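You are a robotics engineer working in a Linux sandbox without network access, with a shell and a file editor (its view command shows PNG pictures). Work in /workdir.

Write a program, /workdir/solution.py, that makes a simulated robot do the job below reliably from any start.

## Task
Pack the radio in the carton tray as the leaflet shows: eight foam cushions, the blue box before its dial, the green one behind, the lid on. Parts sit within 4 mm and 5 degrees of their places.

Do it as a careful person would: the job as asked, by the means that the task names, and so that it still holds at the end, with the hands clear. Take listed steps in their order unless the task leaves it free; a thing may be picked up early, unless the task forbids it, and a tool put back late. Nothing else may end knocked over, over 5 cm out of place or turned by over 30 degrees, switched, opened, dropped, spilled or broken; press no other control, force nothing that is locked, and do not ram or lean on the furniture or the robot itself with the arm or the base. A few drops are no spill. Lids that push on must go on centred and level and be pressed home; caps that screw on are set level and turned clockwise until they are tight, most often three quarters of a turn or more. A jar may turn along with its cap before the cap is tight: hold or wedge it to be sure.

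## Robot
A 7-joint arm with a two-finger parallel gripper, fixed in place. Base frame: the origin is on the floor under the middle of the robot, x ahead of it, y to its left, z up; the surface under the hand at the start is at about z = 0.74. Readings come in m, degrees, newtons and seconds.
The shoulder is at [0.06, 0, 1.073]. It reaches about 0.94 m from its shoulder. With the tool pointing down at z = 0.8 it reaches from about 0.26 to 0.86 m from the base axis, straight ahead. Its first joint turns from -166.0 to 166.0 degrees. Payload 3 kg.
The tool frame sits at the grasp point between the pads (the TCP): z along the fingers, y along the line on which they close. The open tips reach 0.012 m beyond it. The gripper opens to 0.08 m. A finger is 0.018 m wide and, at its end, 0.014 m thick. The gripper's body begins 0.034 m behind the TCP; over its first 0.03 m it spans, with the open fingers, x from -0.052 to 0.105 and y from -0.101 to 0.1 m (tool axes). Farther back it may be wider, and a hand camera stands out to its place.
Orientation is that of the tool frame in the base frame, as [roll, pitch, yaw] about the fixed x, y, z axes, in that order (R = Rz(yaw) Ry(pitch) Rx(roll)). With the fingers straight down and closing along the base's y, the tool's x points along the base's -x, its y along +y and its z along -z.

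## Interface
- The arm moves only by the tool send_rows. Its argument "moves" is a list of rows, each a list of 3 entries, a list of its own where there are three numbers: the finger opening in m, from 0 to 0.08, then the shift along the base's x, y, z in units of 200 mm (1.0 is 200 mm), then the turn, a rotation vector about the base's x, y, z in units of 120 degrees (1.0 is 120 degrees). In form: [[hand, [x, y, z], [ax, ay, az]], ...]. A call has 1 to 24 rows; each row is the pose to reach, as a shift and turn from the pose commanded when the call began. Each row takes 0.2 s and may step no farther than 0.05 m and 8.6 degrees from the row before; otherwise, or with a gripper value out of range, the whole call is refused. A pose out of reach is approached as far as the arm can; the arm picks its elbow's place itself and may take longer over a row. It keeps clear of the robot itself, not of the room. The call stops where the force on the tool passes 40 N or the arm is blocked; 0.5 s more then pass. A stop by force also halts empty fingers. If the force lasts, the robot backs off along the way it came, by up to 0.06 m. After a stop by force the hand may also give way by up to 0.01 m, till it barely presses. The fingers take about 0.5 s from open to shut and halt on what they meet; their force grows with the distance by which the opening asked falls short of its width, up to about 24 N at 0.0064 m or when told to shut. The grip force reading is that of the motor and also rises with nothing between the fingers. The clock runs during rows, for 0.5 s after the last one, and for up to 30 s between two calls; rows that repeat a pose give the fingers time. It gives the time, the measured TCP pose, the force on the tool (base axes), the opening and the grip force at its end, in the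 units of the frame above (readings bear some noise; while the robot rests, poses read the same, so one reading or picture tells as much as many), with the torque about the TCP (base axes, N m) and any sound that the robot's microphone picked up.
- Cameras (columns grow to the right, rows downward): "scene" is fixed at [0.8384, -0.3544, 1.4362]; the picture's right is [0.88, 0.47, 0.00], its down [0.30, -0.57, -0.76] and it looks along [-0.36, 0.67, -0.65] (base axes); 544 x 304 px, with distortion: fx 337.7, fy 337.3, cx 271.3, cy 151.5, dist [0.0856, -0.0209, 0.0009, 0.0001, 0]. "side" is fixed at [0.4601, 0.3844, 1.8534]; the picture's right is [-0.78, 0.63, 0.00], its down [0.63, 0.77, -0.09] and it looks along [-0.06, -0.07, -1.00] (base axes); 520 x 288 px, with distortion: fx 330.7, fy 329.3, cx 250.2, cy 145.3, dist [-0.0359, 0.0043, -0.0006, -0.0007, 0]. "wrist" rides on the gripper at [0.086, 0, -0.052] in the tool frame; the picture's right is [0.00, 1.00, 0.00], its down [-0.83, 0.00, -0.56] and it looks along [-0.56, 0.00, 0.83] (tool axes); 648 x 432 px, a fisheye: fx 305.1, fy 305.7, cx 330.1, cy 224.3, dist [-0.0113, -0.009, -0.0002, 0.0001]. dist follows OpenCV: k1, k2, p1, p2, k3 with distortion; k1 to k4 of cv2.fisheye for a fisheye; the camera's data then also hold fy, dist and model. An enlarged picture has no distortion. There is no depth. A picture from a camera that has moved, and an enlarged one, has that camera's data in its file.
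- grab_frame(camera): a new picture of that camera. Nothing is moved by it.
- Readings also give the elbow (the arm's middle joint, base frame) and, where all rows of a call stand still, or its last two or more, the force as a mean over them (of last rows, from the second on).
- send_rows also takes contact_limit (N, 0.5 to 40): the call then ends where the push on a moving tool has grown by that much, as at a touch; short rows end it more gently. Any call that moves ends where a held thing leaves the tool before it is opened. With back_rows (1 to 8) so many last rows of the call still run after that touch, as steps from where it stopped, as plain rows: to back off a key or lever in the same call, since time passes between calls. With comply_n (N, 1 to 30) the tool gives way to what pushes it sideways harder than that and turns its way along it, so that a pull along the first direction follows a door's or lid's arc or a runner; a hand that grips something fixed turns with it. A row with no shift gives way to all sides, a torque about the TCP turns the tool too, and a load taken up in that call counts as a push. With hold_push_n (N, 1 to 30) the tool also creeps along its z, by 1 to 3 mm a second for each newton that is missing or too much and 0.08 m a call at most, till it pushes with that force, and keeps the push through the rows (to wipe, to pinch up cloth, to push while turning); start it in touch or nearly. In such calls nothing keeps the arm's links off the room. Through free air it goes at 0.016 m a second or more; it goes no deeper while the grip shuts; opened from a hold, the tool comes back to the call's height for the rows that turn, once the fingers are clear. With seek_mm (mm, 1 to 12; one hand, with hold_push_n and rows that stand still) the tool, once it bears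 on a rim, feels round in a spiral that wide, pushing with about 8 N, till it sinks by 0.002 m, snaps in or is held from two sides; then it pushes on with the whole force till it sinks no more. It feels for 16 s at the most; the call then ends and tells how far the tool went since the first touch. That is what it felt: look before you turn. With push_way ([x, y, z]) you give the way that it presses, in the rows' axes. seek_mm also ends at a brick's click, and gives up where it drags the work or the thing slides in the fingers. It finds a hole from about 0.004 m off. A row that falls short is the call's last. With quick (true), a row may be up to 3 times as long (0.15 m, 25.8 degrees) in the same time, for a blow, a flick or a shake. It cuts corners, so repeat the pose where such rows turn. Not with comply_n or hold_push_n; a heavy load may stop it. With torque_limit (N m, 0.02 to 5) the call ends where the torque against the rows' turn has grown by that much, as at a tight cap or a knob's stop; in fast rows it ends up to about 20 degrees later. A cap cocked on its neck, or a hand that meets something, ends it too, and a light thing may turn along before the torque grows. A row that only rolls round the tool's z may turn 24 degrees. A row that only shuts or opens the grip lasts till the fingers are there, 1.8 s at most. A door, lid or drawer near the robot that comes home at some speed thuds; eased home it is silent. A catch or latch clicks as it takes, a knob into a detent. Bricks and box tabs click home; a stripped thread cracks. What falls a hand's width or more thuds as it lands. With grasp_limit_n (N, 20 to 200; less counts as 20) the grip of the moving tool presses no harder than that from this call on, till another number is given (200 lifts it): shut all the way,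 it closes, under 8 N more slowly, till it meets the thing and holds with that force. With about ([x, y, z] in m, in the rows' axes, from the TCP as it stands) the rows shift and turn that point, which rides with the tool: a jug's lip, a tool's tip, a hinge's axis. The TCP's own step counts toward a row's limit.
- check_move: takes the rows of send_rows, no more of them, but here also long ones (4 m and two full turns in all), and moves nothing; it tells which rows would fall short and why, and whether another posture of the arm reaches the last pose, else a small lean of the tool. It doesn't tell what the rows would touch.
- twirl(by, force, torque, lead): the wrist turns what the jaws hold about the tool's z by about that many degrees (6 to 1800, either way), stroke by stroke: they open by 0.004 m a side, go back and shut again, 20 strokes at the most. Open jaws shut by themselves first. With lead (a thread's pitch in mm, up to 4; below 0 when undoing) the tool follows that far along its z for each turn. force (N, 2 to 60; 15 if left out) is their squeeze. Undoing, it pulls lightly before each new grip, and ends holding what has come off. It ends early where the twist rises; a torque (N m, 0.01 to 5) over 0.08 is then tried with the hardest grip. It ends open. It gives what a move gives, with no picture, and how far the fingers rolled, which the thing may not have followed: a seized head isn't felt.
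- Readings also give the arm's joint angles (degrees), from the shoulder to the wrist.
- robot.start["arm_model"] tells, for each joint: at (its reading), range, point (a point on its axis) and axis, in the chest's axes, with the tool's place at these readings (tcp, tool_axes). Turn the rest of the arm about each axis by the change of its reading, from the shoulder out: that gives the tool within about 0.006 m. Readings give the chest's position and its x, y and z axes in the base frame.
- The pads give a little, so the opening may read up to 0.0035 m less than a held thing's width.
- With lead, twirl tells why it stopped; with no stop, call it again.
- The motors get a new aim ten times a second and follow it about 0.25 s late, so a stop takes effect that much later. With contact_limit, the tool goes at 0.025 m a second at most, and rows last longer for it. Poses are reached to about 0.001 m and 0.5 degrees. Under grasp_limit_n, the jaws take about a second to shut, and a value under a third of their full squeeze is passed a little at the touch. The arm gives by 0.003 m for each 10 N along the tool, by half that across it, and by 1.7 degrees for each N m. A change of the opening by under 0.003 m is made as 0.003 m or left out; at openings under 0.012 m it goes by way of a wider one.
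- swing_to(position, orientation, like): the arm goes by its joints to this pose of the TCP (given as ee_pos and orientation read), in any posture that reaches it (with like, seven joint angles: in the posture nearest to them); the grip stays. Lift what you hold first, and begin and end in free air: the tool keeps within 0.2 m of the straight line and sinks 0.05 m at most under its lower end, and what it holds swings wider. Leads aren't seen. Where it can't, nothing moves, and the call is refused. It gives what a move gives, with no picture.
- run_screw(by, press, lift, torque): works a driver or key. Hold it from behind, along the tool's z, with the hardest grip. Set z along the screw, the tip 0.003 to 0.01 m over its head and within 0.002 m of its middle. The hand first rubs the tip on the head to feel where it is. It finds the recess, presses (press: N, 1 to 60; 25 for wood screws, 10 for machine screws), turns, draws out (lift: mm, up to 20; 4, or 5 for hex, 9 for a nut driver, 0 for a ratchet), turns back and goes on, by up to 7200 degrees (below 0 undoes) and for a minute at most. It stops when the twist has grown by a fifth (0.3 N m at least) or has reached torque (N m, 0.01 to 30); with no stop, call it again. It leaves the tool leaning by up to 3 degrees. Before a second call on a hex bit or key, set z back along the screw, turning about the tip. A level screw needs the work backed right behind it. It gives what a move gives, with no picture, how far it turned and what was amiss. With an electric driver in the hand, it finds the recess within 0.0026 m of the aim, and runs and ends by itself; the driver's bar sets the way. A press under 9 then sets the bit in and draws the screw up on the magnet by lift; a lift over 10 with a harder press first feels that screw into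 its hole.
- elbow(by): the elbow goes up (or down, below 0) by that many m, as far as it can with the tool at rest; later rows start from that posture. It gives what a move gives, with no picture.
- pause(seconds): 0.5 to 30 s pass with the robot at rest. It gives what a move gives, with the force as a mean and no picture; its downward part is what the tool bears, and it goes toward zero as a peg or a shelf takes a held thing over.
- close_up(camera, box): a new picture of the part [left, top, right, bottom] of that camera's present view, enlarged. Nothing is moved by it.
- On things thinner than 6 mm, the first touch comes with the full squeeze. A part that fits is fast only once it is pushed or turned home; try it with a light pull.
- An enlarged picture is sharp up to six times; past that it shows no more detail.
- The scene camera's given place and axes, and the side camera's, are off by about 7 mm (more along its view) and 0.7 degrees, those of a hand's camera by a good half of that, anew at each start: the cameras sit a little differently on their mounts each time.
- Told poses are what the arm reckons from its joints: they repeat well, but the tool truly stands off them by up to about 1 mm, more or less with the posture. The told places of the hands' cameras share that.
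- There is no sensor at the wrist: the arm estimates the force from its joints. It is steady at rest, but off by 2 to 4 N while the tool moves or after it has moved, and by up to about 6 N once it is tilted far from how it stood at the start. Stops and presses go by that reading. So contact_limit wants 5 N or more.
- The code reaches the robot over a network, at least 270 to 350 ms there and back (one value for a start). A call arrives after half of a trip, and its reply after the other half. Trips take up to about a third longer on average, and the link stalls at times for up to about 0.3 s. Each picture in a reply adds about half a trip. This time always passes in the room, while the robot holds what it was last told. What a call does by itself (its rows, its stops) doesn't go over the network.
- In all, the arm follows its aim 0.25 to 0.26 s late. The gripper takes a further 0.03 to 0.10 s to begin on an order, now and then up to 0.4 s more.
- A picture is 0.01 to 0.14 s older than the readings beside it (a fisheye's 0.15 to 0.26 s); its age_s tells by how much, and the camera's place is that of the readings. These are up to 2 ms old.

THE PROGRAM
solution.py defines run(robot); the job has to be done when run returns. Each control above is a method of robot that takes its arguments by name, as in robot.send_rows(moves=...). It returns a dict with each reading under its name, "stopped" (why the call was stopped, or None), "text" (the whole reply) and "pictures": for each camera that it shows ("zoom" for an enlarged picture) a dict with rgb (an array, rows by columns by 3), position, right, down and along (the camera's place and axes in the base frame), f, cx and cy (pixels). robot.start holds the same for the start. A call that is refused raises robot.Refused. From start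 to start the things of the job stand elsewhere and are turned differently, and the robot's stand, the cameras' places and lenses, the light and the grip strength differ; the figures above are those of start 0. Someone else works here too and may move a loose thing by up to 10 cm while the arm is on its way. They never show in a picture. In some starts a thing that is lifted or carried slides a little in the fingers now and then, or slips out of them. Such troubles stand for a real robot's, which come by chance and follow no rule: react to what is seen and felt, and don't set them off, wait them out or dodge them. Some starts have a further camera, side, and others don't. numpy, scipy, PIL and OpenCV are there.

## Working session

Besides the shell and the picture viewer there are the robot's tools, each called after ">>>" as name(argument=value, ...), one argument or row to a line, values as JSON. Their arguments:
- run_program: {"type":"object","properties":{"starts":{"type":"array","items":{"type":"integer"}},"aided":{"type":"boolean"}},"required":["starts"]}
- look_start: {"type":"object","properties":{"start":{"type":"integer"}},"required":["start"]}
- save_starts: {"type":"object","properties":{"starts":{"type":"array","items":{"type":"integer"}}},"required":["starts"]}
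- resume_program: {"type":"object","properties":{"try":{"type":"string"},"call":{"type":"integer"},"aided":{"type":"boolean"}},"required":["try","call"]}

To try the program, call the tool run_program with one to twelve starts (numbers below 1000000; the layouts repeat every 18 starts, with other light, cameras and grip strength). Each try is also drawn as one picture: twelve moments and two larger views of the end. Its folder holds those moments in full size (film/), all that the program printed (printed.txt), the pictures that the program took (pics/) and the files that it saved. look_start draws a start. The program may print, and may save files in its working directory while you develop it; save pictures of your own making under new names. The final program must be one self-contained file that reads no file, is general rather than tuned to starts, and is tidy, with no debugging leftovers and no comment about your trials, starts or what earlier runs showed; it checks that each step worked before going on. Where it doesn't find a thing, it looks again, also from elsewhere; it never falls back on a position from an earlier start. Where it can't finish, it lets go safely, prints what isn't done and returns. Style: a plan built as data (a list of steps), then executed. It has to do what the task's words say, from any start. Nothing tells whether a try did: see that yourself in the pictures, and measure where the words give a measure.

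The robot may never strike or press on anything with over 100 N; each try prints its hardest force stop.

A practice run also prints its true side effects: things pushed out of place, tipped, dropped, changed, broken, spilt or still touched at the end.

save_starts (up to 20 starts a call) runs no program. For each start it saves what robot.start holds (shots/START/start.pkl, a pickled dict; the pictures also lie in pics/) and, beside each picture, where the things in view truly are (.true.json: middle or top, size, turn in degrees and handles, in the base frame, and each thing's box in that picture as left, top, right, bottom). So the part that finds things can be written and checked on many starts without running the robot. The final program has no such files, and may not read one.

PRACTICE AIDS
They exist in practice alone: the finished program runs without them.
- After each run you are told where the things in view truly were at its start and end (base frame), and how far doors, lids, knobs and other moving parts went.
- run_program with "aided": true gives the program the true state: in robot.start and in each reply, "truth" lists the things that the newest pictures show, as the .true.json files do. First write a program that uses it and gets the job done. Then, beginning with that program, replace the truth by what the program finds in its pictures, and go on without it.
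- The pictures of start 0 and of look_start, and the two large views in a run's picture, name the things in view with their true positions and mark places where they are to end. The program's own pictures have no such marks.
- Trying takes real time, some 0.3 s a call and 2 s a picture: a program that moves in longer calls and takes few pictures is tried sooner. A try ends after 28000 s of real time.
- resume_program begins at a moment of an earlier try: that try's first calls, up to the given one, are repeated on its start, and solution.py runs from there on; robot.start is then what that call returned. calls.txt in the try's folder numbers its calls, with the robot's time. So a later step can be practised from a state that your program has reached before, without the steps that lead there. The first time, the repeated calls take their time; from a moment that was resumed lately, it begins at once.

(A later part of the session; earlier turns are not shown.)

```bash
cd /workdir && cat src/40_arm.py && cat src/50_scene.py
```

```text
# ---------------------------------------------------------------- the arm

SHOULDER = np.array([0.06, 0.0, 1.073])
FINGERS_DOWN = np.diag([-1.0, 1.0, -1.0, 1.0])
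WIDE_OPEN = 0.08


def tool_at(position, heading, pitch=0.0):
    """Fingers down, the camera looking along the heading; a pitch above zero lifts the camera's side."""
    return upright(*position, heading) @ FINGERS_DOWN @ pose(turn=(0, pitch, 0))


def bearing(position):
    return np.arctan2(position[1] - SHOULDER[1], position[0] - SHOULDER[0])


def towards(azimuth):
    return np.array([np.cos(azimuth), np.sin(azimuth), 0])


def around(azimuth, radius, height):
    return np.r_[SHOULDER[:2], height] + radius * towards(azimuth)


def wrist_turn(tool):
    """How far the last joint stands from the middle of its range."""
    return wrap(yaw_of(tool @ FINGERS_DOWN) - bearing(tool[:3, 3]) - 45 * DEG)


def wrist_of(tool):
    """The wrist's place, and the directions of the forearm and of the link after it, with the elbow upright."""
    along = tool[:3, 2]
    flange = tool[:3, 3] - SHOULDER - 0.207 * along
    forearm = unit(flange * (1, 1, 0))
    for _ in range(3):
        link = unit(forearm - (forearm @ along) * along)
        wrist = flange - 0.088 * link
        bend = np.arccos(min((wrist @ wrist + 0.393 ** 2 - 0.327 ** 2) / (2 * 0.393 * norm(wrist)), 1))
        slope = np.arcsin(unit(wrist)[2]) - bend - 12 * DEG
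        forearm = np.r_[unit(wrist[:2]) * np.cos(slope), np.sin(slope)]
    return SHOULDER + wrist, forearm, link


def reachable(tool, nearest=0.28):
    """Whether the arm gets there with a bent elbow, the wrist bent the usual way and room left in the last joint."""
    wrist, forearm, link = wrist_of(tool)
    last_joint = wrap(np.arctan2(-link @ tool[:3, 1], -link @ tool[:3, 0]) - 45 * DEG)
    return (nearest < norm(wrist - SHOULDER) < 0.713 and forearm @ tool[:3, 2] < np.cos(10 * DEG)
            and link @ towards(bearing(wrist)) > 0.1 and abs(last_joint) < 135 * DEG and -tool[2, 2] > np.cos(63 * DEG))


def waypoints(start, goal, step):
    """Poses on an arc round the robot to the goal, turning the way round that the last joint allows."""
    ends = []
    for tool in (start, goal):
        azimuth = bearing(tool[:3, 3])
        heading = wrist_turn(tool) + azimuth + 45 * DEG
        lean = turn_of(tool @ inv(tool_at((0, 0, 0), heading)))
        ends.append(np.r_[azimuth, norm(tool[:2, 3] - SHOULDER[:2]), tool[2, 3], heading, lean])
    change = ends[1] - ends[0]
    length = norm(change[:3] * (max(ends[0][1], ends[1][1]), 1, 1))
    count = int(max(length / step, (abs(change[3]) + norm(change[4:])) / (8 * DEG))) + 1
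    return [pose(around(*at[:3]), at[4:]) @ tool_at((0, 0, 0), at[3]) for at in np.linspace(*ends, count + 1)[1:]]


class Arm:
    """Moves the tool to poses in the base frame.

    Rows count from the commanded pose, so that pose (aim) is kept here and checked against the readings.
    """

    def __init__(self, robot):
        self.robot = robot
        self.read(robot.start)
        self.aim = self.tool.copy()
        self.agreed = 1
        self.opening = WIDE_OPEN
        self.loaded = False

    def read(self, reply):
        turn = Rotation.from_euler("xyz", reply["orientation"], degrees=True).as_rotvec()
        self.tool = pose(reply["ee_pos"], turn)
        self.width = reply["gripper_width"]
        self.elbow = np.array(reply["elbow"])
        self.twisted = abs(reply["joint angles"][2]) > 75
        self.stopped = reply["stopped"]

    def send(self, poses, openings=None, **options):
        openings = [self.opening] * len(poses) if openings is None else openings
        rows = [[float(opening), ((to[:3, 3] - self.aim[:3, 3]) / 0.2).tolist(),
                 (turn_of(to @ inv(self.aim)) / (120 * DEG)).tolist()] for to, opening in zip(poses, openings)]
        self.opening = openings[-1]
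        self.read(self.robot.send_rows(moves=rows, **options))
        self.aim = poses[-1].copy()
        arrived = not self.stopped and norm(self.tool[:3, 3] - self.aim[:3, 3]) < 6 * MM
        if not arrived:
            self.aim, self.agreed = self.tool.copy(), 0
        if self.loaded and (self.width < 4 * MM or "left the tool" in str(self.stopped)):
            raise Dropped
        return arrived

    def move(self, *goals, step=0.04, touch=None):
        """Goes through the goals, and ends early at a push of touch newtons. Tells whether it arrived."""
        poses = [self.aim]
        for goal in goals:
            poses += waypoints(poses[-1], goal, step) + [goal]
        options = {"contact_limit": touch} if touch else {}
        for first in range(1, len(poses), 20):
            if not self.send(poses[first:first + 20], **options):
                return False
            sideways = (self.elbow - SHOULDER) @ towards(bearing(self.aim[:3, 3]) + 90 * DEG)
            if abs(sideways) > 0.12 and not touch:
                self.read(self.robot.elbow(by=0.2))
        if not self.loaded and not touch:
            self.agreed += 1
            share = max(1 / self.agreed, 0.1)
            shift = share * (self.tool[:3, 3] - self.aim[:3, 3])
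            self.aim[:3, :3] = pose(turn=share * turn_of(self.tool @ inv(self.aim)))[:3, :3] @ self.aim[:3, :3]
            self.aim[:3, 3] += shift
        return True

    def swing(self, goal):
        """Goes to a pose in free air by the joints, which also sets the elbow upright. Tells whether it arrived."""
        angles = Rotation.from_matrix(goal[:3, :3]).as_euler("xyz", degrees=True).tolist()
        posture = [float(bearing(goal[:3, 3]) / DEG), 15, 0, 95, 0, 80, 0]
        try:
            self.read(self.robot.swing_to(position=goal[:3, 3].tolist(), orientation=angles, like=posture))
        except self.robot.Refused:
            return False
        self.aim, self.agreed = self.tool.copy(), 0
        return not self.stopped

    def wipe(self, shift, push):
        """Draws the tool along by the shift while it keeps pushing downwards with that many newtons."""
        poses = [pose(share * shift) @ self.aim for share in np.r_[0, 0, 0, np.linspace(0, 1, 21)]]
        self.send(poses, hold_push_n=push, push_way=[0, 0, -1])
        self.aim, self.agreed = self.tool.copy(), 0

    def set_fingers(self, opening, **options):
        self.send([self.aim], [opening], **options)


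# ---------------------------------------------------------------- the scene

WIDELY = freedom((18, 18, 0.4), (0.1, 0.1, 12))
ROUGHLY = freedom((6, 6, 3), (0.2, 0.2, 4))
NEARBY = freedom((8, 8, 4), (2, 2, 5))
LEVEL = freedom((3, 3, 0.4), (0.15, 0.15, 1.5))
CLOSELY = freedom((1.2, 1.2, 0.4), (0.15, 0.15, 0.8))
UNMOVED = freedom((0.3, 0.3, 0.3), (0.1, 0.1, 0.15))
STAYED = freedom((0.15, 1.2, 0.15), (1, 0.1, 1))
SLID = freedom((3, 1.2, 4), (1, 3, 1))
GOOD_SCORE, POOR_SCORE = 0.55, 0.3
BOARD_Z = TABLE_Z + 10 * MM
LOOKOUT_Z = 1.11
HOVER = 0.05
# Rounds of places to look from, as degrees round the robot and metres from it.
LOOKOUTS = ([(80, 0.64), (65, 0.48), (45, 0.6), (25, 0.48), (10, 0.66), (-10, 0.55)],
            [(100, 0.55), (75, 0.5), (55, 0.7), (35, 0.42), (25, 0.7), (0, 0.45), (-20, 0.68), (-45, 0.55)],
            [(130, 0.55), (90, 0.7), (55, 0.45), (40, 0.72), (10, 0.55), (-5, 0.72), (-70, 0.55), (-105, 0.55)])
# Degrees of heading, metres and degrees of pitch from which the tray is seen to calibrate the camera.
STATIONS = ((-70, 0.3, 0), (-10, 0.22, -12), (45, 0.33, 15), (105, 0.22, 0), (165, 0.3, 0), (45, 0.24, -20))
HAND_POINTS = np.concatenate([np.mgrid[low[0]:high[0]:9j, low[1]:high[1]:17j, low[2]:high[2]:3j].reshape(3, -1).T
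                              for low, high in HAND])
WRIST_POINTS = 0.065 * unit(np.array(list(itertools.product((-1, 0, 1), (-1, 0, 1), (-1, 0)))))


@functools.cache
def finger_points(opening):
    return edges_of(finger_blocks(opening), 3 * MM).points


def is_clear(tools, opening, obstacles, aside, above, load=()):
    """Whether the hand, with the points of its load, keeps these margins from the obstacles and the boards."""
    bulk = np.vstack([points for tool in tools
                      for points in (apply(tool, np.vstack([HAND_POINTS, *load])), wrist_of(tool)[0] + WRIST_POINTS)])
    fingers = np.vstack([apply(tool, finger_points(opening)) for tool in tools])
    return (bulk[:, 2].min() > BOARD_Z + above and fingers[:, 2].min() > TABLE_Z - 2 * MM
            and not touches(np.vstack([bulk, fingers]), obstacles, aside, above))


def collides(part, others):
    """Whether the part would fill some of the same space as one of the others."""
    def enters(first, second):
        points = apply(inv(second.pose) @ first.pose, first.shape.core)
        return inside(points, second.shape.body + [[3 * MM], [-3 * MM]]).any()

    return any(enters(part, other) or enters(other, part) for other in others)


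class Scene:
    """Knows where the parts are (loose, held or in the pack, which begins with the tray) and moves among them."""

    def __init__(self, robot, shapes):
        self.robot = robot
        self.arm = Arm(robot)
        self.mount = inv(self.arm.tool) @ told_pose(robot.start["pictures"]["wrist"])
        self.skew = np.eye(4)
        self.gains = white_balance(View(robot.start["pictures"]["wrist"], self.arm.width, self.mount, self.skew))
        self.names = Counter(shape.name for shape in shapes)
        self.loose, self.pack, self.places, self.racks = [], [], [], {}
        self.held = self.grip = self.grip_width = None

    def standing(self, *but):
        return [part for part in self.loose + self.pack if part not in but]

    def obstacles(self, *but):
        return self.standing(*but) + list(self.racks.values())

    def is_on_pack(self, part):
        return self.pack[0].spans(part.middle, 10 * MM)

    def missing(self):
        return self.names - Counter(part.shape.name for part in self.standing())

    def go_high(self, goal):
        """Rises clear of everything and swings to a pose up there, which also untwists the arm."""
        if self.arm.aim[2, 3] < LOOKOUT_Z - 0.02:
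            self.arm.move(raised(self.arm.aim, LOOKOUT_Z - self.arm.aim[2, 3]))
        return self.arm.swing(goal)

    def can_pass(self, tools, obstacles, aside):
        load = [apply(inv(self.grip), self.held.shape.edges.points)] if self.held else []
        return is_clear(tools, self.arm.opening, obstacles, aside, 12 * MM, load)

    def overpass(self, goal):
        """Poses over the tool and over the goal, no higher than the parts between them call for."""
        for height in np.arange(min(self.arm.aim[2, 3], goal[2, 3]), 1.3, 0.01):
            ends = [raised(end, max(height - end[2, 3], 0)) for end in (self.arm.aim, goal)]
            if self.can_pass(waypoints(*ends, 0.02), self.obstacles(), 15 * MM):
                break
        return ends

    def travel(self, goal):
        """Goes up, across and down to the goal with an empty hand. Tells whether it arrived."""
        if self.arm.twisted:
            self.go_high(tool_at(around(bearing(goal[:3, 3]), 0.55, LOOKOUT_Z), bearing(goal[:3, 3])))
        return self.arm.move(*self.overpass(goal), goal)

    def carry(self, goal):
        """Takes the held part to the goal. It stays low until it is near the pack, so that it can't fall far."""
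        start = raised(self.arm.aim, 0.02)
        level = waypoints(start, raised(goal, start[2, 3] - goal[2, 3]), 0.02)
        low = list(itertools.takewhile(lambda tool: self.can_pass([tool], self.pack, 25 * MM), level))
        if 2 < len(low) < len(level):
            self.arm.move(*self.overpass(low[-1]))
        return self.arm.move(*self.overpass(goal)) and self.arm.move(goal, touch=12)

    def look(self):
        picture = self.robot.grab_frame(camera="wrist")["pictures"]["wrist"]
        return [View(picture, self.arm.width, self.mount, self.skew, self.gains)]

    def look_at(self, target, distance, headings, pitches=(0, -10, -20, -30)):
        """The view of the target from the first of the headings and pitches that the arm can take, if any."""
        in_view = apply(self.mount, distance * np.array([0, -np.sin(8 * DEG), np.cos(8 * DEG)]))
        for pitch, heading in itertools.product(np.multiply(pitches, DEG), headings):
            tool = tool_at(target - apply(tool_at((0, 0, 0), heading, pitch), in_view), heading, pitch)
            if reachable(tool, 0.31) and is_clear([tool], self.arm.opening, self.obstacles(), 15 * MM, 20 * MM):
                return self.look() if self.travel(tool) else []
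        return []

    def look_round(self, target, distance, yaw, pitches=(-10, -20, 0, -30)):
        """Two views of the target, along or square to that yaw, from as near the robot's side as can be."""
        headings = yaw + np.arange(4) * 90 * DEG
        views = []
        for heading in sorted(headings, key=lambda heading: abs(wrap(heading - bearing(target) - 10 * DEG))):
            if len(views) < 2:
                views += self.look_at(target, distance, heading + np.array([0, 20, -20]) * DEG, pitches)
        return views

    def missing_shapes(self):
        """What the missing parts can look like; at the start, nothing has fallen over yet."""
        return [shape for shape in SHAPES if shape.name in self.missing() and (self.pack or shape not in LYING)]

    def adopt(self, fits, views):
        """Adds the fitted parts, the most evident first. With a calibrated camera, all views have to bear them out."""
        for found in sorted(fits, key=evidence, reverse=True):
            part, = found.parts
            if found.score > 0.5 and part.shape.name in self.missing() and not collides(part, self.standing()):
                found = fit(views, [part], self.standing(), NEARBY) if self.pack else found
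                if found.score > 0.5 and part.middle[2] > TABLE_Z:
                    self.loose += found.parts

    def discover_level(self, views, ground, allowed=lambda part: True):
        """Adds the missing parts that the views show standing level at that height."""
        guesses = [(view, Part(shape, place)) for view, shape in itertools.product(views, self.missing_shapes())
                   for place in spot(view, shape, 8 if shape in CAPS else 3, ground)]
        self.adopt([recognise([view], guess, self.standing(), ROUGHLY) for view, guess in guesses
                    if allowed(guess) and not collides(guess, self.standing())], views)

    def discover(self, views):
        """Adds the missing parts that the views show: level on the table, level on the pack, and lying tilted."""
        self.discover_level(views, TABLE_Z + 5 * MM)
        for top in sorted({round(part.top, 2) for part in self.pack}, reverse=True):
            self.discover_level(views, top, self.is_on_pack)
        if self.pack and len(views) > 1:
            self.adopt([recognise(views, Part(shape, place), self.standing(), NEARBY)
                        for shape in self.missing_shapes() for place in spot_fallen(views, shape, self.standing(), 3)],
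                       views)

    def survey(self):
        """Looks over the table, each time from other places, until no part is missing."""
        for lookouts in LOOKOUTS:
            if not self.missing():
                return
            tools = [tool_at(around(azimuth * DEG, radius, LOOKOUT_Z), azimuth * DEG, 12 * DEG)
                     for azimuth, radius in lookouts]
            if norm(tools[-1] - self.arm.aim) < norm(tools[0] - self.arm.aim):
                tools.reverse()
            self.discover([view for tool in tools if self.go_high(tool) for view in self.look()])

    def search_round(self, place, guesses=()):
        """Looks for the missing parts near a place where one was last known to be, and then all over the table."""
        headings = bearing(place) + np.add.outer([-60, 0, 60], [0, 30, -30]) * DEG
        views = [view for choices in headings for view in self.look_at((*place[:2], BOARD_Z), 0.38, choices)]
        self.adopt([recognise(views, guess, self.standing(), NEARBY) for guess in guesses], views)
        self.discover(views)
        self.survey()

    def inspect(self, part):
        """Looks closely at a loose part, across its corners, and returns it as it is seen, or None if it is gone."""
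        views = self.look_round(part.middle, 0.12 + norm(part.shape.size), yaw_of(part.pose) + 45 * DEG)
        self.loose.remove(part)
        found = recognise(views, part, self.standing(), NEARBY)
        if found.score < GOOD_SCORE:
            self.search_round(part.middle)
            return None
        part, = found.parts
        if lean_of(part.pose) < 2 * DEG:
            part, = fit(views, [Part(part.shape, levelled(part.pose, part.pose[2, 3]))], self.standing(), CLOSELY).parts
        self.loose.append(part)
        return part

    def locate(self, name, order=lambda part: 0):
        """The first loose part of that name in the given order, freshly seen, or None if it had to be sought anew."""
        if all(part.shape.name != name for part in self.loose):
            self.survey()
        known = [part for part in self.loose if part.shape.name == name]
        if not known:
            raise Trouble(f"no {name} is to be seen")
        return self.inspect(min(known, key=order))

    def begin(self):
        """Finds the parts, and by the tray how the camera sits on the hand."""
        tray = self.locate(TRAY.name)
        if not tray:
            return
        views = [view for turn, distance, pitch in STATIONS
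                 for view in self.look_at(tray.middle, distance, [bearing(tray.middle) + turn * DEG], [pitch])]
        skew = calibrate(views, tray)
        if skew is None:
            return
        self.skew = skew
        if tray := self.inspect(tray):
            self.loose.remove(tray)
            self.pack = [Part(TRAY, levelled(tray.pose, TABLE_Z))]
            self.places = [Part(part.shape, levelled(part.pose, BOARD_Z)) for part in self.loose]

    def depth(self, point):
        """How far the point lies inside the stretch of table on which parts have stood; below zero outside it."""
        outlines = np.vstack([part.outline[:, :2] for part in self.places + self.pack])
        return cv2.pointPolygonTest(cv2.convexHull(outlines.astype(np.float32)), point[:2], True)

    def take(self, part, taken, width):
        """Notes that the fingers hold the part, which counts as taken from now on, where it is that wide."""
        self.loose.remove(part)
        self.held, self.grip, self.grip_width = taken, inv(taken.pose) @ self.arm.tool, width
        self.arm.loaded = True
        if part.shape is LID and part.pose[2, 3] < BOARD_Z + 5 * MM:
            self.places.append(Part(LID, levelled(part.pose, BOARD_Z)))
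        if part.shape in BOXES:
            self.racks.setdefault(part.shape, Part(RACK, raised(part.pose, -2 * MM)))

    def let_go(self):
        """Opens the fingers just enough, lifts the hand and returns the part as it was left."""
        arm = self.arm
        arm.loaded = False
        arm.set_fingers(min(self.grip_width + 12 * MM, WIDE_OPEN))
        part, self.held = Part(self.held.shape, arm.tool @ inv(self.grip)), None
        arm.move(raised(arm.aim, HOVER), step=0.02)
        return part

    def squashed(self):
        """The held part as it looks: a soft one shrinks as a whole along the line on which the fingers close."""
        share = min((self.arm.width + 0.6 * MM) / self.grip_width, 1) if self.held.shape.soft else 1
        return Part(self.held.shape, self.arm.tool @ np.diag([1, share, 1, 1]) @ inv(self.grip))

    def see_held(self, views):
        """Updates the grip and tells whether the held part was seen; it has slid only if that fits clearly better."""
        stretch = 0.6 * MM / self.arm.width if self.held.shape.soft else 1e-5
        spreads = [np.r_[spread[:6], stretch] for spread in (STAYED, SLID)]
        found = fit_warily(views, [self.squashed()], self.standing(), spreads, self.arm.tool)
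        if found.edges > GOOD_SCORE:
            self.grip = self.grip @ inv(pose(found.change[:3], found.change[3:6]))
        return found.edges > POOR_SCORE

    def see_group(self, views, group, spreads, least=GOOD_SCORE):
        """Updates the places of parts that stand together. Tells whether they were seen, or the held part hid them."""
        middle = raised(group[0].pose, np.mean([part.middle[2] for part in group]) - group[0].pose[2, 3])
        others = self.standing(*group) + ([self.squashed()] if self.held else [])
        found = fit_warily(views, group, others, spreads, middle)
        if found.count < 40:
            return self.held is not None
        if found.edges < least:
            return False
        for part in group:
            part.pose = motion(middle, found.change * (1, 1, 0, 0, 0, 1, 0)) @ part.pose
        return True

    def look_round_pack(self, distance, turn, pitches):
        middle = np.mean([part.middle for part in self.pack], axis=0)
        return self.look_round(middle, distance, yaw_of(self.pack[0].pose) + turn * DEG, pitches)

    def see_pack(self, pitch):
        """Two views in which the pack is seen; if it isn't where it was, it is sought from above first."""
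        for least in (GOOD_SCORE, GOOD_SCORE, POOR_SCORE):
            views = self.look_round_pack(0.28, 45, (pitch, -20, 0, -30))
            if self.see_group(views, self.pack, (CLOSELY, ROUGHLY), least):
                return views
            self.find_pack()
        raise Trouble("the pack isn't to be seen")

    def find_pack(self):
        """Moves the pack to where views from above best bear it out, within a good 10 cm of where it was."""
        views = self.look_round_pack(0.38, 0, (10, 0, -10))
        shifts = itertools.product(*[np.linspace(-0.09, 0.09, 5)] * 2, [0])
        fits = [fit(views, moved(self.pack, pose(shift)), self.loose, WIDELY) for shift in shifts]
        best = max(fits, key=lambda found: found.edges)
        if best.edges > 0.2:
            for part, seen in zip(self.pack, best.parts):
                part.pose = levelled(seen.pose, part.pose[2, 3])
```

>>> run_program(
  starts=[1313,1208,2030,2031,2032,2033],
  aided=true,
)

```text
start 1313: the program ran to its end; ended at 948 s after 402 calls; force stops 0; side effects: cushion on the floor; picture: runs/086_start1313/film.png
truly, at the start (base frame, m): shallow carton tray middle [0.521, 0.489, 0.757], turned -9.0 degrees; foam cushion cap middle [0.106, 0.692, 0.777], turned -53.0 degrees; foam cushion cap middle [0.161, 0.618, 0.777], turned 37.0 degrees; foam cushion cap middle [0.216, 0.545, 0.777], turned 127.0 degrees; foam cushion cap middle [0.296, 0.605, 0.777], turned -143.0 degrees; foam cushion cap middle [0.241, 0.678, 0.777], turned 169.0 degrees; foam cushion cap middle [0.186, 0.752, 0.777], turned -97.0 degrees; foam cushion cap middle [0.321, 0.738, 0.777], turned -5.0 degrees; foam cushion cap middle [0.376, 0.665, 0.777], turned 81.0 degrees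; red table radio middle [0.588, 0.209, 0.802], turned -53.0 degrees; blue lead box middle [0.659, 0.114, 0.811], turned 37.0 degrees; green aerial box middle [0.685, 0.079, 0.811], turned 37.0 degrees; carton lid with a handle middle [0.755, 0.285, 0.773], turned -53.0 degrees; board for the radio middle [0.701, 0.233, 0.755], turned -53.0 degrees
truly, at the end (base frame, m): shallow carton tray middle [0.52, 0.49, 0.757], turned -8.0 degrees; foam cushion cap middle [0.584, 0.435, 0.772], turned 82.0 degrees; foam cushion cap middle [0.443, 0.454, 0.772], turned -8.0 degrees; foam cushion cap middle [0.456, 0.545, 0.772], turned -98.0 degrees; foam cushion cap middle [0.596, 0.526, 0.772], turned 172.0 degrees; foam cushion cap middle [0.596, 0.525, 0.842], turned -160.0 degrees; foam cushion cap middle [0.449, 0.553, 0.842], turned -54.0 degrees; foam cushion cap middle [0.584, 0.434, 0.842], turned -166.0 degrees; foam cushion cap middle [0.205, 0.44, 0.028], turned 46.0 degrees; red table radio middle [0.52, 0.489, 0.815], turned -7.0 degrees; blue lead box middle [0.512, 0.425, 0.804], turned -7.0 degrees; green aerial box middle [0.529, 0.552, 0.804], turned -7.0 degrees; carton lid with a handle middle [0.755, 0.285, 0.773], turned -53.0 degrees; leaflet for the packed radio middle [0.716, 0.665, 0.873], turned -44.0 degrees; board for foam cushions middle [0.257, 0.69, 0.744], turned -53.0 degrees
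Stopped because dev. Not done: high cushion 4, lid

start 1208: the program ran to its end; ended at 961 s after 419 calls; force stops 1, the hardest at 40 N; side effects: none; picture: runs/086_start1208/film.png
truly, at the start (base frame, m): shallow carton tray middle [0.655, 0.389, 0.757], turned -29.0 degrees; foam cushion cap middle [0.236, 0.566, 0.777], turned -48.0 degrees; foam cushion cap middle [0.298, 0.498, 0.777], turned 42.0 degrees; foam cushion cap middle [0.36, 0.43, 0.777], turned 132.0 degrees; foam cushion cap middle [0.434, 0.497, 0.777], turned -138.0 degrees; foam cushion cap middle [0.372, 0.565, 0.777], turned 174.0 degrees; foam cushion cap middle [0.31, 0.633, 0.777], turned -92.0 degrees; foam cushion cap middle [0.445, 0.633, 0.777], turned 0.0 degrees; foam cushion cap middle [0.507, 0.565, 0.777], turned 87.0 degrees; red table radio middle [0.693, 0.085, 0.802], turned -11.0 degrees; blue lead box middle [0.794, -0.016, 0.811], turned 43.0 degrees; green aerial box middle [0.824, -0.049, 0.811], turned 43.0 degrees; carton lid with a handle middle [0.873, 0.164, 0.773], turned -47.0 degrees
truly, at the end (base frame, m): shallow carton tray middle [0.654, 0.388, 0.757], turned -28.0 degrees; foam cushion cap middle [0.695, 0.314, 0.772], turned 62.0 degrees; foam cushion cap middle [0.57, 0.381, 0.772], turned -28.0 degrees; foam cushion cap middle [0.613, 0.462, 0.772], turned -118.0 degrees; foam cushion cap middle [0.738, 0.395, 0.772], turned 152.0 degrees; foam cushion cap middle [0.695, 0.314, 0.842], turned 9.0 degrees; foam cushion cap middle [0.614, 0.464, 0.842], turned -116.0 degrees; foam cushion cap middle [0.738, 0.394, 0.842], turned 7.0 degrees; foam cushion cap middle [0.571, 0.38, 0.842], turned 8.0 degrees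; red table radio middle [0.654, 0.387, 0.815], turned -28.0 degrees; blue lead box middle [0.623, 0.331, 0.804], turned -28.0 degrees; green aerial box middle [0.686, 0.446, 0.804], turned -28.0 degrees; carton lid with a handle middle [0.873, 0.164, 0.773], turned -47.0 degrees; leaflet for the packed radio middle [0.814, 0.564, 0.873], turned -44.0 degrees; board for foam cushions middle [0.386, 0.579, 0.744], turned -48.0 degrees
olution.py", line 1273, in lower
    if not scene.see_held(views):
           ~~~~~~~~~~~~~~^^^^^^^
  File "solution.py", line 978, in see_held
    stretch = 0.6 * MM / self.arm.width if self.held.shape.soft else 1e-5
              ~~~~~~~~~^~~~~~~~~~~~~~~~
ZeroDivisionError: float division by zero

start 2030: the program ran to its end; ended at 1425 s after 731 calls; force stops 1, the hardest at 40 N; side effects: none; picture: runs/086_start2030/film.png
truly, at the start (base frame, m): shallow carton tray middle [0.512, 0.435, 0.757], turned 136.0 degrees; foam cushion cap middle [0.089, 0.585, 0.777], turned -38.0 degrees; foam cushion cap middle [0.161, 0.528, 0.777], turned 52.0 degrees; foam cushion cap middle [0.234, 0.472, 0.777], turned 142.0 degrees; foam cushion cap middle [0.296, 0.55, 0.777], turned -128.0 degrees; foam cushion cap middle [0.223, 0.607, 0.777], turned -176.0 degrees; foam cushion cap middle [0.15, 0.664, 0.777], turned -82.0 degrees; foam cushion cap middle [0.284, 0.686, 0.777], turned 10.0 degrees; foam cushion cap middle [0.357, 0.629, 0.777], turned 96.0 degrees; red table radio middle [0.571, 0.156, 0.802], turned -50.0 degrees; blue lead box middle [0.647, 0.065, 0.811], turned 40.0 degrees; green aerial box middle [0.676, 0.032, 0.811], turned 40.0 degrees; carton lid with a handle middle [0.734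, 0.243, 0.773], turned -50.0 degrees
truly, at the end (base frame, m): shallow carton tray middle [0.51, 0.436, 0.757], turned 138.0 degrees; foam cushion cap middle [0.532, 0.354, 0.772], turned 48.0 degrees; foam cushion cap middle [0.426, 0.449, 0.772], turned -42.0 degrees; foam cushion cap middle [0.488, 0.518, 0.772], turned -132.0 degrees; foam cushion cap middle [0.593, 0.422, 0.772], turned 138.0 degrees; foam cushion cap middle [0.425, 0.453, 0.842], turned -42.0 degrees; foam cushion cap middle [0.532, 0.345, 0.842], turned 89.0 degrees; foam cushion cap middle [0.488, 0.519, 0.842], turned -66.0 degrees; foam cushion cap middle [0.593, 0.425, 0.842], turned -71.0 degrees; red table radio middle [0.51, 0.437, 0.815], turned 138.0 degrees; blue lead box middle [0.554, 0.483, 0.804], turned 138.0 degrees; green aerial box middle [0.468, 0.387, 0.804], turned 138.0 degrees; carton lid with a handle middle [0.734, 0.243, 0.773], turned -50.0 degrees; board for the radio middle [0.683, 0.187, 0.755], turned -50.0 degrees; leaflet for the packed radio middle [0.691, 0.611, 0.873], turned -48.0 degrees
Stopped because dev. Not done: high cushion 4, lid

start 2031: the program ran to its end; ended at 1481 s after 740 calls; force stops 0; side effects: none; picture: runs/086_start2031/film.png
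truly, at the start (base frame, m): shallow carton tray middle [0.718, 0.01, 0.757], turned -72.0 degrees; foam cushion cap middle [0.599, 0.414, 0.777], turned -89.0 degrees; foam cushion cap middle [0.601, 0.322, 0.777], turned 1.0 degrees; foam cushion cap middle [0.602, 0.23, 0.777], turned 91.0 degrees; foam cushion cap middle [0.702, 0.231, 0.777], turned -179.0 degrees; foam cushion cap middle [0.701, 0.323, 0.777], turned 133.0 degrees; foam cushion cap middle [0.699, 0.415, 0.777], turned -133.0 degrees; foam cushion cap middle [0.801, 0.325, 0.777], turned -41.0 degrees; foam cushion cap middle [0.802, 0.233, 0.777], turned 45.0 degrees; red table radio middle [0.613, -0.24, 0.802], turned 66.0 degrees; blue lead box middle [0.607, -0.414, 0.811], turned -2.0 degrees; green aerial box middle [0.605, -0.458, 0.811], turned -2.0 degrees; carton lid with a handle middle [0.789, -0.34, 0.773], turned -92.0 degrees
truly, at the end (base frame, m): shallow carton tray middle [0.717, 0.009, 0.757], turned -71.0 degrees; foam cushion cap middle [0.697, -0.073, 0.772], turned 19.0 degrees; foam cushion cap middle [0.651, 0.061, 0.772], turned -71.0 degrees; foam cushion cap middle [0.738, 0.09, 0.772], turned -161.0 degrees; foam cushion cap middle [0.784, -0.044, 0.772], turned 109.0 degrees; foam cushion cap middle [0.696, -0.075, 0.842], turned 72.0 degrees; foam cushion cap middle [0.889, 0.073, 0.778], turned 174.0 degrees; foam cushion cap middle [0.782, -0.046, 0.842], turned 79.0 degrees; foam cushion cap middle [0.649, 0.058, 0.842], turned 65.0 degrees; red table radio middle [0.717, 0.007, 0.815], turned -71.0 degrees; blue lead box middle [0.657, -0.011, 0.804], turned -72.0 degrees; green aerial box middle [0.778, 0.028, 0.804], turned -71.0 degrees; carton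 lid with a handle middle [0.789, -0.34, 0.773], turned -92.0 degrees; board for foam cushions middle [0.721, 0.324, 0.744], turned -89.0 degrees; leaflet for the packed radio middle [1.015, -0.116, 0.873], turned -89.0 degrees
Stopped because dev. Not done: high cushion 4, lid

start 2032: the program ran to its end; ended at 1552 s after 758 calls; force stops 0; side effects: none; picture: runs/086_start2032/film.png
truly, at the start (base frame, m): shallow carton tray middle [0.633, 0.4, 0.757], turned -44.0 degrees; foam cushion cap middle [0.286, 0.572, 0.777], turned -51.0 degrees; foam cushion cap middle [0.344, 0.5, 0.777], turned 39.0 degrees; foam cushion cap middle [0.402, 0.429, 0.777], turned 129.0 degrees; foam cushion cap middle [0.479, 0.492, 0.777], turned -141.0 degrees; foam cushion cap middle [0.421, 0.564, 0.777], turned 171.0 degrees; foam cushion cap middle [0.363, 0.635, 0.777], turned -95.0 degrees; foam cushion cap middle [0.499, 0.627, 0.777], turned -3.0 degrees; foam cushion cap middle [0.557, 0.555, 0.777], turned 83.0 degrees; red table radio middle [0.706, 0.138, 0.802], turned -27.0 degrees; blue lead box middle [0.827, 0.042, 0.811], turned 45.0 degrees; green aerial box middle [0.858, 0.011, 0.811], turned 45.0 degrees; carton lid with a handle middle [0.898, 0.226, 0.773], turned -45.0 degrees; board for foam cushions middle [0.437, 0.576, 0.744], turned -51.0 degrees
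truly, at the end (base frame, m): shallow carton tray middle [0.634, 0.4, 0.757], turned -43.0 degrees; foam cushion cap middle [0.655, 0.318, 0.772], turned 47.0 degrees; foam cushion cap middle [0.551, 0.415, 0.772], turned -43.0 degrees; foam cushion cap middle [0.613, 0.482, 0.772], turned -133.0 degrees; foam cushion cap middle [0.717, 0.386, 0.772], turned 137.0 degrees; foam cushion cap middle [0.551, 0.417, 0.842], turned -44.0 degrees; foam cushion cap middle [0.655, 0.308, 0.841], turned 92.0 degrees; foam cushion cap middle [0.612, 0.483, 0.842], turned -55.0 degrees; foam cushion cap middle [0.717, 0.388, 0.842], turned -58.0 degrees; red table radio middle [0.634, 0.402, 0.815], turned 137.0 degrees; blue lead box middle [0.679, 0.446, 0.804], turned 137.0 degrees; green aerial box middle [0.591, 0.352, 0.804], turned 137.0 degrees; carton lid with a handle middle [0.898, 0.226, 0.773], turned -45.0 degrees; board for the radio middle [0.852, 0.166, 0.755], turned -45.0 degrees; leaflet for the packed radio middle [0.845, 0.607, 0.873], turned -44.0 degrees; board for foam cushions middle [0.437, 0.576, 0.744], turned -51.0 degrees
Stopped because dev. Not done: high cushion 4, lid

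start 2033: the program ran to its end; ended at 1427 s after 722 calls; force stops 1, the hardest at 40 N; side effects: none; picture: runs/086_start2033/film.png
truly, at the start (base frame, m): shallow carton tray middle [0.521, 0.489, 0.757], turned -9.0 degrees; foam cushion cap middle [0.106, 0.692, 0.777], turned -53.0 degrees; foam cushion cap middle [0.161, 0.618, 0.777], turned 37.0 degrees; foam cushion cap middle [0.216, 0.545, 0.777], turned 127.0 degrees; foam cushion cap middle [0.296, 0.605, 0.777], turned -143.0 degrees; foam cushion cap middle [0.241, 0.678, 0.777], turned 169.0 degrees; foam cushion cap middle [0.186, 0.752, 0.777], turned -97.0 degrees; foam cushion cap middle [0.321, 0.738, 0.777], turned -5.0 degrees; foam cushion cap middle [0.376, 0.665, 0.777], turned 81.0 degrees; red table radio middle [0.588, 0.209, 0.802], turned -53.0 degrees; blue lead box middle [0.659, 0.114, 0.811], turned 37.0 degrees; green aerial box middle [0.685, 0.079, 0.811], turned 37.0 degrees; carton lid with a handle middle [0.755, 0.285, 0.773], turned -53.0 degrees; board for the radio middle [0.701, 0.233, 0.755], turned -53.0 degrees
truly, at the end (base frame, m): shallow carton tray middle [0.523, 0.491, 0.757], turned -7.0 degrees; foam cushion cap middle [0.587, 0.436, 0.772], turned 83.0 degrees; foam cushion cap middle [0.446, 0.454, 0.772], turned -7.0 degrees; foam cushion cap middle [0.458, 0.545, 0.772], turned -97.0 degrees; foam cushion cap middle [0.599, 0.527, 0.772], turned 173.0 degrees; foam cushion cap middle [0.445, 0.456, 0.842], turned -74.0 degrees; foam cushion cap middle [0.593, 0.428, 0.841], turned 129.0 degrees; foam cushion cap middle [0.458, 0.546, 0.842], turned -76.0 degrees; foam cushion cap middle [0.597, 0.529, 0.842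], turned -82.0 degrees; red table radio middle [0.522, 0.492, 0.815], turned 173.0 degrees; blue lead box middle [0.532, 0.554, 0.804], turned -8.0 degrees; green aerial box middle [0.513, 0.426, 0.804], turned -8.0 degrees; carton lid with a handle middle [0.755, 0.285, 0.773], turned -53.0 degrees; leaflet for the packed radio middle [0.716, 0.665, 0.873], turned -44.0 degrees; board for the radio middle [0.701, 0.233, 0.755], turned -53.0 degrees
Stopped because dev. Not done: high cushion 4, lid
```

```bash
cd /workdir && for s in 1313 1208 2030 2031 2032 2033; do echo == $s; grep REL runs/086_start$s/log.txt | cut -d']' -f2- | cut -c6-; done
```

```text
== 1313
F 0 w58  f1 f1 f1 r1 off [ 1. -0.] 0
A 1 w49  f0 f1 f1 r1 off [1. 0.] 0
== 1208
F 0 w58  f0 f1 f1 r0 off [ 0. -1.] 0
A 1 w48  f1 f0 f1 r0 off [ 2. -1.] 0
== 2030
F 0 w58  f1 f1 f1 r0 off [1. 0.] 0
A 1 w48  f1 f1 f1 r1 off [0. 2.] 0
F 2 w58  f0 f0 f0 r0 off [1. 1.] 0
A 3 w49  f1 f0 f0 r1 off [ 1. -0.] 0
F 4 w58  f0 f0 f0 r0 off [2. 2.] 0
A 5 w48  f0 f0 f0 r1 off [1. 1.] 0
F 6 w58  f0 f0 f0 r0 off [2. 2.] 0
A 7 STOP40 w38  f1 f0 f1 r0 off [1. 1.] 0
F 8 w58  f0 f0 f0 r0 off [2. 1.] 0
A 9 w48  f0 f0 f0 r0 off [2. 0.] 0
F 10 w58  f0 f0 f0 r0 off [1. 1.] 0
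A 11 w47  f0 f0 f0 r0 off [1. 1.] 0
F 12 w58  f0 f0 f0 r0 off [2. 1.] 0
A 13 w48  f0 f0 f0 r0 off [2. 1.] 0
F 14 w58  f0 f1 f0 r0 off [2. 1.] 0
A 15 w48  f0 f0 f0 r0 off [0. 1.] 0
F 16 w58  f0 f0 f0 r0 off [2. 1.] 0
A 17 w48  f0 f0 f0 r0 off [1. 1.] 0
F 18 w58  f0 f0 f0 r0 off [2. 1.] 0
A 19 w48  f0 f0 f0 r0 off [1. 1.] 0
F 20 w58  f0 f0 f0 r0 off [2. 1.] 0
A 21 w44  f0 f0 f0 r0 off [0. 1.] 0
F 22 w58  f0 f0 f0 r0 off [2. 1.] 0
A 23 w48  f0 f0 f0 r0 off [0. 1.] 0
== 2031
F 0 w58  f1 f0 f1 r0 off [ 1. -1.] 0
A 1 w48  f0 f1 f1 r1 off [ 2. -0.] 0
F 2 w57  f0 f0 f0 r0 off [ 2. -0.] 0
A 3 w48  f1 f0 f0 r1 off [0. 0.] 0
F 4 w58  f0 f0 f0 r0 off [ 1. -1.] 0
A 5 w48  f0 f0 f1 r0 off [ 2. -0.] 0
F 6 w58  f0 f0 f0 r0 off [ 1. -0.] 0
A 7 w48  f0 f1 f1 r0 off [0. 0.] 0
F 8 w58  f0 f0 f0 r0 off [2. 1.] 0
A 9 w48  f0 f0 f0 r0 off [1. 1.] 0
F 10 w58  f0 f0 f0 r0 off [ 2. -0.] 0
A 11 w48  f0 f0 f0 r0 off [0. 0.] 0
F 12 w58  f0 f0 f0 r0 off [ 1. -1.] 0
A 13 w48  f0 f0 f0 r0 off [ 2. -0.] 0
F 14 w58  f0 f0 f0 r0 off [ 2. -0.] 0
A 15 w47  f0 f1 f0 r0 off [ 1. -0.] 0
F 16 w58  f0 f0 f0 r1 off [3. 0.] 0
A 17 w48  f0 f0 f0 r0 off [2. 0.] 0
F 18 w58  f0 f0 f0 r0 off [3. 0.] 0
A 19 w48  f0 f1 f1 r0 off [1. 1.] 0
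F 20 w58  f0 f0 f0 r0 off [3. 0.] 0
A 21 w48  f0 f0 f0 r0 off [ 3. -1.] 0
F 22 w58  f0 f0 f0 r0 off [2. 0.] 0
A 23 w48  f0 f0 f0 r0 off [2. 0.] 0
== 2032
F 0 w58  f1 f1 f1 r1 off [0. 0.] 0
A 1 w47  f1 f1 f1 r1 off [ 1. -0.] 0
F 2 w58  f0 f0 f0 r0 off [ 1. -0.] 0
A 3 w49  f0 f1 f0 r0 off [0. 1.] 0
F 4 w58  f0 f0 f0 r0 off [0. 0.] 0
A 5 w47  f0 f0 f1 r1 off [ 1. -0.] 0
F 6 w58  f0 f0 f0 r1 off [0. 1.] 0
A 7 w48  f0 f0 f0 r1 off [2. 1.] 0
F 8 w58  f0 f0 f0 r0 off [0. 2.] 0
A 9 w47  f0 f0 f1 r0 off [0. 0.] 0
F 10 w58  f0 f0 f0 r0 off [1. 1.] 0
A 11 w48  f0 f0 f0 r0 off [1. 1.] 0
F 12 w58  f0 f0 f0 r0 off [0. 0.] 0
A 13 w47  f0 f1 f0 r0 off [1. 1.] 0
F 14 w58  f0 f0 f0 r0 off [1. 1.] 0
A 15 w48  f0 f1 f0 r0 off [0. 0.] 0
F 16 w58  f0 f0 f0 r0 off [0. 0.] 0
A 17 w48  f1 f1 f0 r0 off [ 1. -0.] 0
F 18 w58  f0 f0 f0 r0 off [ 1. -0.] 0
A 19 w48  f0 f0 f0 r0 off [1. 1.] 0
F 20 w58  f0 f0 f0 r0 off [0. 0.] 0
A 21 w49  f0 f0 f0 r0 off [0. 1.] 0
F 22 w58  f0 f0 f0 r0 off [ 1. -0.] 0
A 23 w48  f0 f1 f0 r0 off [ 1. -0.] 0
== 2033
F 0 w58  f0 f1 f1 r0 off [-1.  0.] 0
A 1 w47  f0 f1 f1 r1 off [0. 1.] 0
F 2 w58  f0 f0 f1 r0 off [-1.  2.] 0
A 3 w40  f0 f1 f0 r0 off [1. 1.] 0
F 4 w58  f0 f1 f0 r0 off [1. 1.] 0
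A 5 w48  f0 f0 f0 r0 off [0. 1.] 0
F 6 w58  f0 f0 f0 r0 off [0. 2.] 0
A 7 w48  f0 f0 f0 r0 off [1. 1.] 0
F 8 w58  f0 f0 f0 r0 off [0. 2.] 0
A 9 w48  f0 f0 f0 r0 off [0. 1.] 0
F 10 w58  f0 f0 f0 r0 off [0. 2.] 0
A 11 w48  f0 f0 f1 r0 off [0. 1.] 0
F 12 w59  f0 f0 f0 r0 off [0. 2.] 0
A 13 w48  f0 f0 f0 r0 off [0. 1.] 0
F 14 w58  f0 f0 f0 r0 off [0. 2.] 0
A 15 w48  f0 f0 f0 r0 off [0. 1.] 0
F 16 w58  f0 f0 f0 r0 off [0. 1.] 0
A 17 w48  f0 f0 f0 r0 off [1. 0.] 0
F 18 w58  f0 f0 f0 r0 off [0. 1.] 0
A 19 w48  f0 f0 f0 r0 off [0. 0.] 0
F 20 w59  f0 f0 f0 r0 off [1. 4.] 0
A 21 w48  f0 f1 f0 r0 off [1. 0.] 0
F 22 w58  f0 f0 f0 r0 off [0. 2.] 0
A 23 w48  f0 f0 f0 r0 off [1. 0.] 0
```

```bash
cd /workdir && for s in 1313 1208; do echo == $s; tail -32 runs/086_start$s/log.txt | cut -c1-230; done
```

```text
== 1313
[351 854s]   v103+104 inspect highx1 0.78/298 moved [-4.1  3.  -3.1][0.6 0.2 0.1] vs [-2.4 -0.  -0.5] yaw 40.5 tilt 0.6/90
[351 854s]   v103+104 inspect highx1 0.77/298 moved [ 0.  -0.2 -0. ][0.1 0.  0. ] vs [-2.5  0.  -0.5] yaw 40.5 tilt 0.1/90
[351 854s] CHOOSE high (-70.1, 45.1, 52, 270) ((0, 2, 41), 'head 2 pitch 0')
[353 858s]   v105 pick highx1 0.86/116 moved [ 0.4 -0.9  0.6][ 0.   0.  -0.3] vs [-1.5 -0.4  0.1] yaw 40.2 tilt 0.2/90
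[356 865s] fingers 0 -> 25.1 F [-1.1 -0.4  3.6]
[361 876s]   v106 see_held highx1 0.81/107 moved [ 0.9  0.3 -0.5][ 0.1  0.7 -0.5] 
[361 876s]   v106 see_group trayx11 0.78/396 moved [-0.1 -0.  -0. ][0.1 0.2 0.1] vs [-1.7  0.6 -0.2] yaw 0.2 tilt 0.2/0
[362 878s]   err [ 0.6 -0.1  0.6] [ 0.   0.  -0.2] F [-0.2  1.5 -1.4]
[363 881s]   err [ 0.8 -0.   0.4] [ 0.   0.1 -0.2] F [-0.9 -0.9  3.3]
[363 881s] lower True [-0.1  0.7  0.4][-0.1  0.  -0.2] [-0.9 -0.9  3.3]
[369 889s] REL F 0 w58  f1 f1 f1 r1 off [ 1. -0.] 0
[371 891s]   v107 see_group trayx12 0.80/619 moved [-0.3  0.4 -0.2][0.  0.1 0. ] vs [-1.6  0.2 -0.4] yaw 0.3 tilt 0.1/0
[371 891s]   v107 _exp highx1 0.89/116 moved [ 0.  -0.  -0.5][-0.  -0.  -0.1] vs [-2.2  1.1 -0.8] yaw -44.8 tilt 0.0/90
[373 896s] fingers 0 -> 25.5 F [-0.6  0.7 -0.2]
[377 901s]   v108 see_held highx1 0.78/107 moved [0.3 0.3 0.1][-0.1  0.1 -0. ] 
[377 901s]   v108 see_group trayx11 0.78/396 moved [ 0.5 -0.2  0.3][0. 0. 0.] vs [-2.   0.4  0.1] yaw 0.3 tilt 0.0/0
[378 903s]   err [ 0.4  0.4 -0.3] [ 0.   0.1 -0.1] F [-0.5 -0.7 -1.4]
[379 906s]   err [-0.3 -0.1 -0.1] [ 0.   0.1 -0.1] F [-1.9  0.4  0.9]
[379 906s] lower True [ 0.1 -0.4 -0.1][-0.1  0.  -0.1] [-1.9  0.4  0.9]
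[387 925s] REL A 1 w49  f0 f1 f1 r1 off [1. 0.] 0
[389 927s]   v109 see_group trayx12 0.80/616 moved [-0.5  0.8  0.1][0.  0.2 0.1] vs [-1.5  0.6 -0.1] yaw 0.4 tilt 0.2/0
[389 927s]   v109 _exp highx1 0.87/116 moved [ 0.   0.9 -0.1][-0. -0.  0.] vs [-2.4  0.3 -0.4] yaw -33.5 tilt 0.1/90
[391 931s] fingers 0 -> 25.8 F [ 1.1 -0.8  0.4]
[393 934s] STOP  [454.4 553.2 932.4] F [-1.5, -0.2, 0.0] w 0.0251 heard: thud
[395 936s]   v110 see_held highx1 0.80/108 moved [0.2 0.5 0.3][ 0.6  0.1 -0.3] 
[395 936s]   v110 see_group trayx11 0.52/402 moved [ 0.5  0.1 -0. ][0.  0.2 0.1] vs [-1.9  0.5 -0.2] yaw 0.5 tilt 0.2/0
[396 938s]   err [ 0.   0.4 -0.3] [-0.   0.1  0. ] F [-1.1 -1.   2.2]
[396 938s] lower False [-0.3 -0.4 44.2][-0.2 -0.6  0.3] [-1.1 -1.   2.2]
[396 938s] PRINT Stopped because dev. Not done: high cushion 4, lid
[397 942s] STOP row 2: touch [454.  553.3 866.4] F [-0.7, -2.0, -0.8] w 0.0251
[400 946s] SCORE low 0.5/0,0.5/0,0.5/0,0.8/0,781.1/36 high 1.0,10.4T74,0.6 radio 1.0/1 blue  1.3/1 green 2.4/1 lid 327.2/45
[400 946s] END real 1168 cpu 98
== 1208
[413 955s] STOP row 1: the force on the tool passed its limit at 40 N (the readings are from after the stop) [619.2 466.7 873.7] F [-0.3, 1.6, 5.0] w 0.0526
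[413 955s] fingers 0 -> 52.6 F [-0.3  1.6  5. ]
Traceback (most recent call last):
  File "solution.py", line 1680, in run
    _run(r)
    ~~~~^^^
  File "solution.py", line 1526, in run
    step.action(packer, *step.arguments)
    ~~~~~~~~~~~^^^^^^^^^^^^^^^^^^^^^^^^^
  File "solution.py", line 1641, in action
    return _S.get('override', {}).get(step.name, step.action)(packer, *a)
           ~~~~~~~~~~~~~~~~~~~~~~~~~~~~~~~~~~~~~~~~~~~~~~~~~~^^^^^^^^^^^^
  File "<string>", line 48, in _exp
  File "solution.py", line 1603, in new
    r = old(self, *a, **k)
  File "solution.py", line 1273, in lower
    if not scene.see_held(views):
           ~~~~~~~~~~~~~~^^^^^^^
  File "solution.py", line 978, in see_held
    stretch = 0.6 * MM / self.arm.width if self.held.shape.soft else 1e-5
              ~~~~~~~~~^~~~~~~~~~~~~~~~
ZeroDivisionError: float division by zero
[417 960s] PRINT olution.py", line 1273, in lower
    if not scene.see_held(views):
           ~~~~~~~~~~~~~~^^^^^^^
  File "solution.py", line 978, in see_held
    stretch = 0.6 * MM / self.arm.width if self.held.shape.soft else 1e-5
              ~~~~~~~~~^~~~~~~~~~~~~~~~
ZeroDivisionError: float division by zero

[417 960s] SCORE low 0.3/0,0.5/0,0.3/0,0.5/0 high 0.1,2.3,1.3,1.5 radio 1.0/0 blue  0.7/0 green 1.6/0 lid 328.5/19
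[417 960s] END real 1168 cpu 104
```

```bash
cd /workdir && for s in 2030 2033; do echo == $s; grep -n "STOP" runs/086_start$s/log.txt | grep -v touch | cut -c1-230; done; tail -12 runs/086_start2031/log.txt | cut -c1-230
```

```text
== 2030
425:[438 928s] STOP row 10: the force on the tool passed its limit at 40 N (the readings are from after the stop) [526.1 352.5 868.6] F [-0.9, -2.9, 2.8] w 0.0383
426:[443 938s] REL A 7 STOP40 w38  f1 f0 f1 r0 off [1. 1.] 0
== 2033
337:[281 650s] STOP row 1: the force on the tool passed its limit at 40 N (the readings are from after the stop) [449.3 447.7 870.2] F [0.1, -0.3, 0.1] w 0.0292
[726 1460s]   v139 see_group trayx12 0.70/626 moved [0.1 0.1 0.6][-0.   0.3 -0. ] vs [-0.  -2.   0.4] yaw -0.7 tilt 0.3/0
[726 1460s]   v139 _exp highx1 0.89/116 moved [ 0.2 -0.5  0.2][-0.  -0.  -0.7] vs [ 0.8 -1.7 -0.1] yaw -13.3 tilt 0.0/90
[728 1464s] fingers 0 -> 27.1 F [ 0.5 -1.2  1.1]
[732 1469s]   v140 see_held highx1 0.80/109 moved [-0.7  0.3  0.4][ 0.1  1.  -0.9] 
[732 1469s]   v140 see_group trayx11 0.67/419 moved [ 0.1 -0.3  0.7][-0.  -0.  -0.1] vs [ 0.1 -1.6  0.5] yaw -0.7 tilt 0.0/0
[733 1471s]   err [ 0.4 -0.3 -0.2] [ 0.  -0.2  0.2] F [ 2.7  0.7 -1.2]
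[734 1474s]   err [-0.  -0.4 -0.2] [ 0.1 -0.2  0.2] F [-0.3 -0.2 -0.3]
[734 1474s] lower True [-0.1  0.3 -0.2][-0.1  0.2  0.2] [-0.3 -0.2 -0.3]
[734 1474s] PRINT Stopped because dev. Not done: high cushion 4, lid
[735 1475s] STOP row 1: touch [745.5  92.7 867.4] F [-0.3, -0.3, 0.8] w 0.0264
[738 1480s] SCORE low 0.5/0,0.7/0,1.3/0,1.0/0,152.8/25T60 high 2.0,3.3,3.4 radio 2.0/0 blue  1.9/1 green 2.2/0 lid 369.8/21
[738 1480s] END real 2078 cpu 99
```

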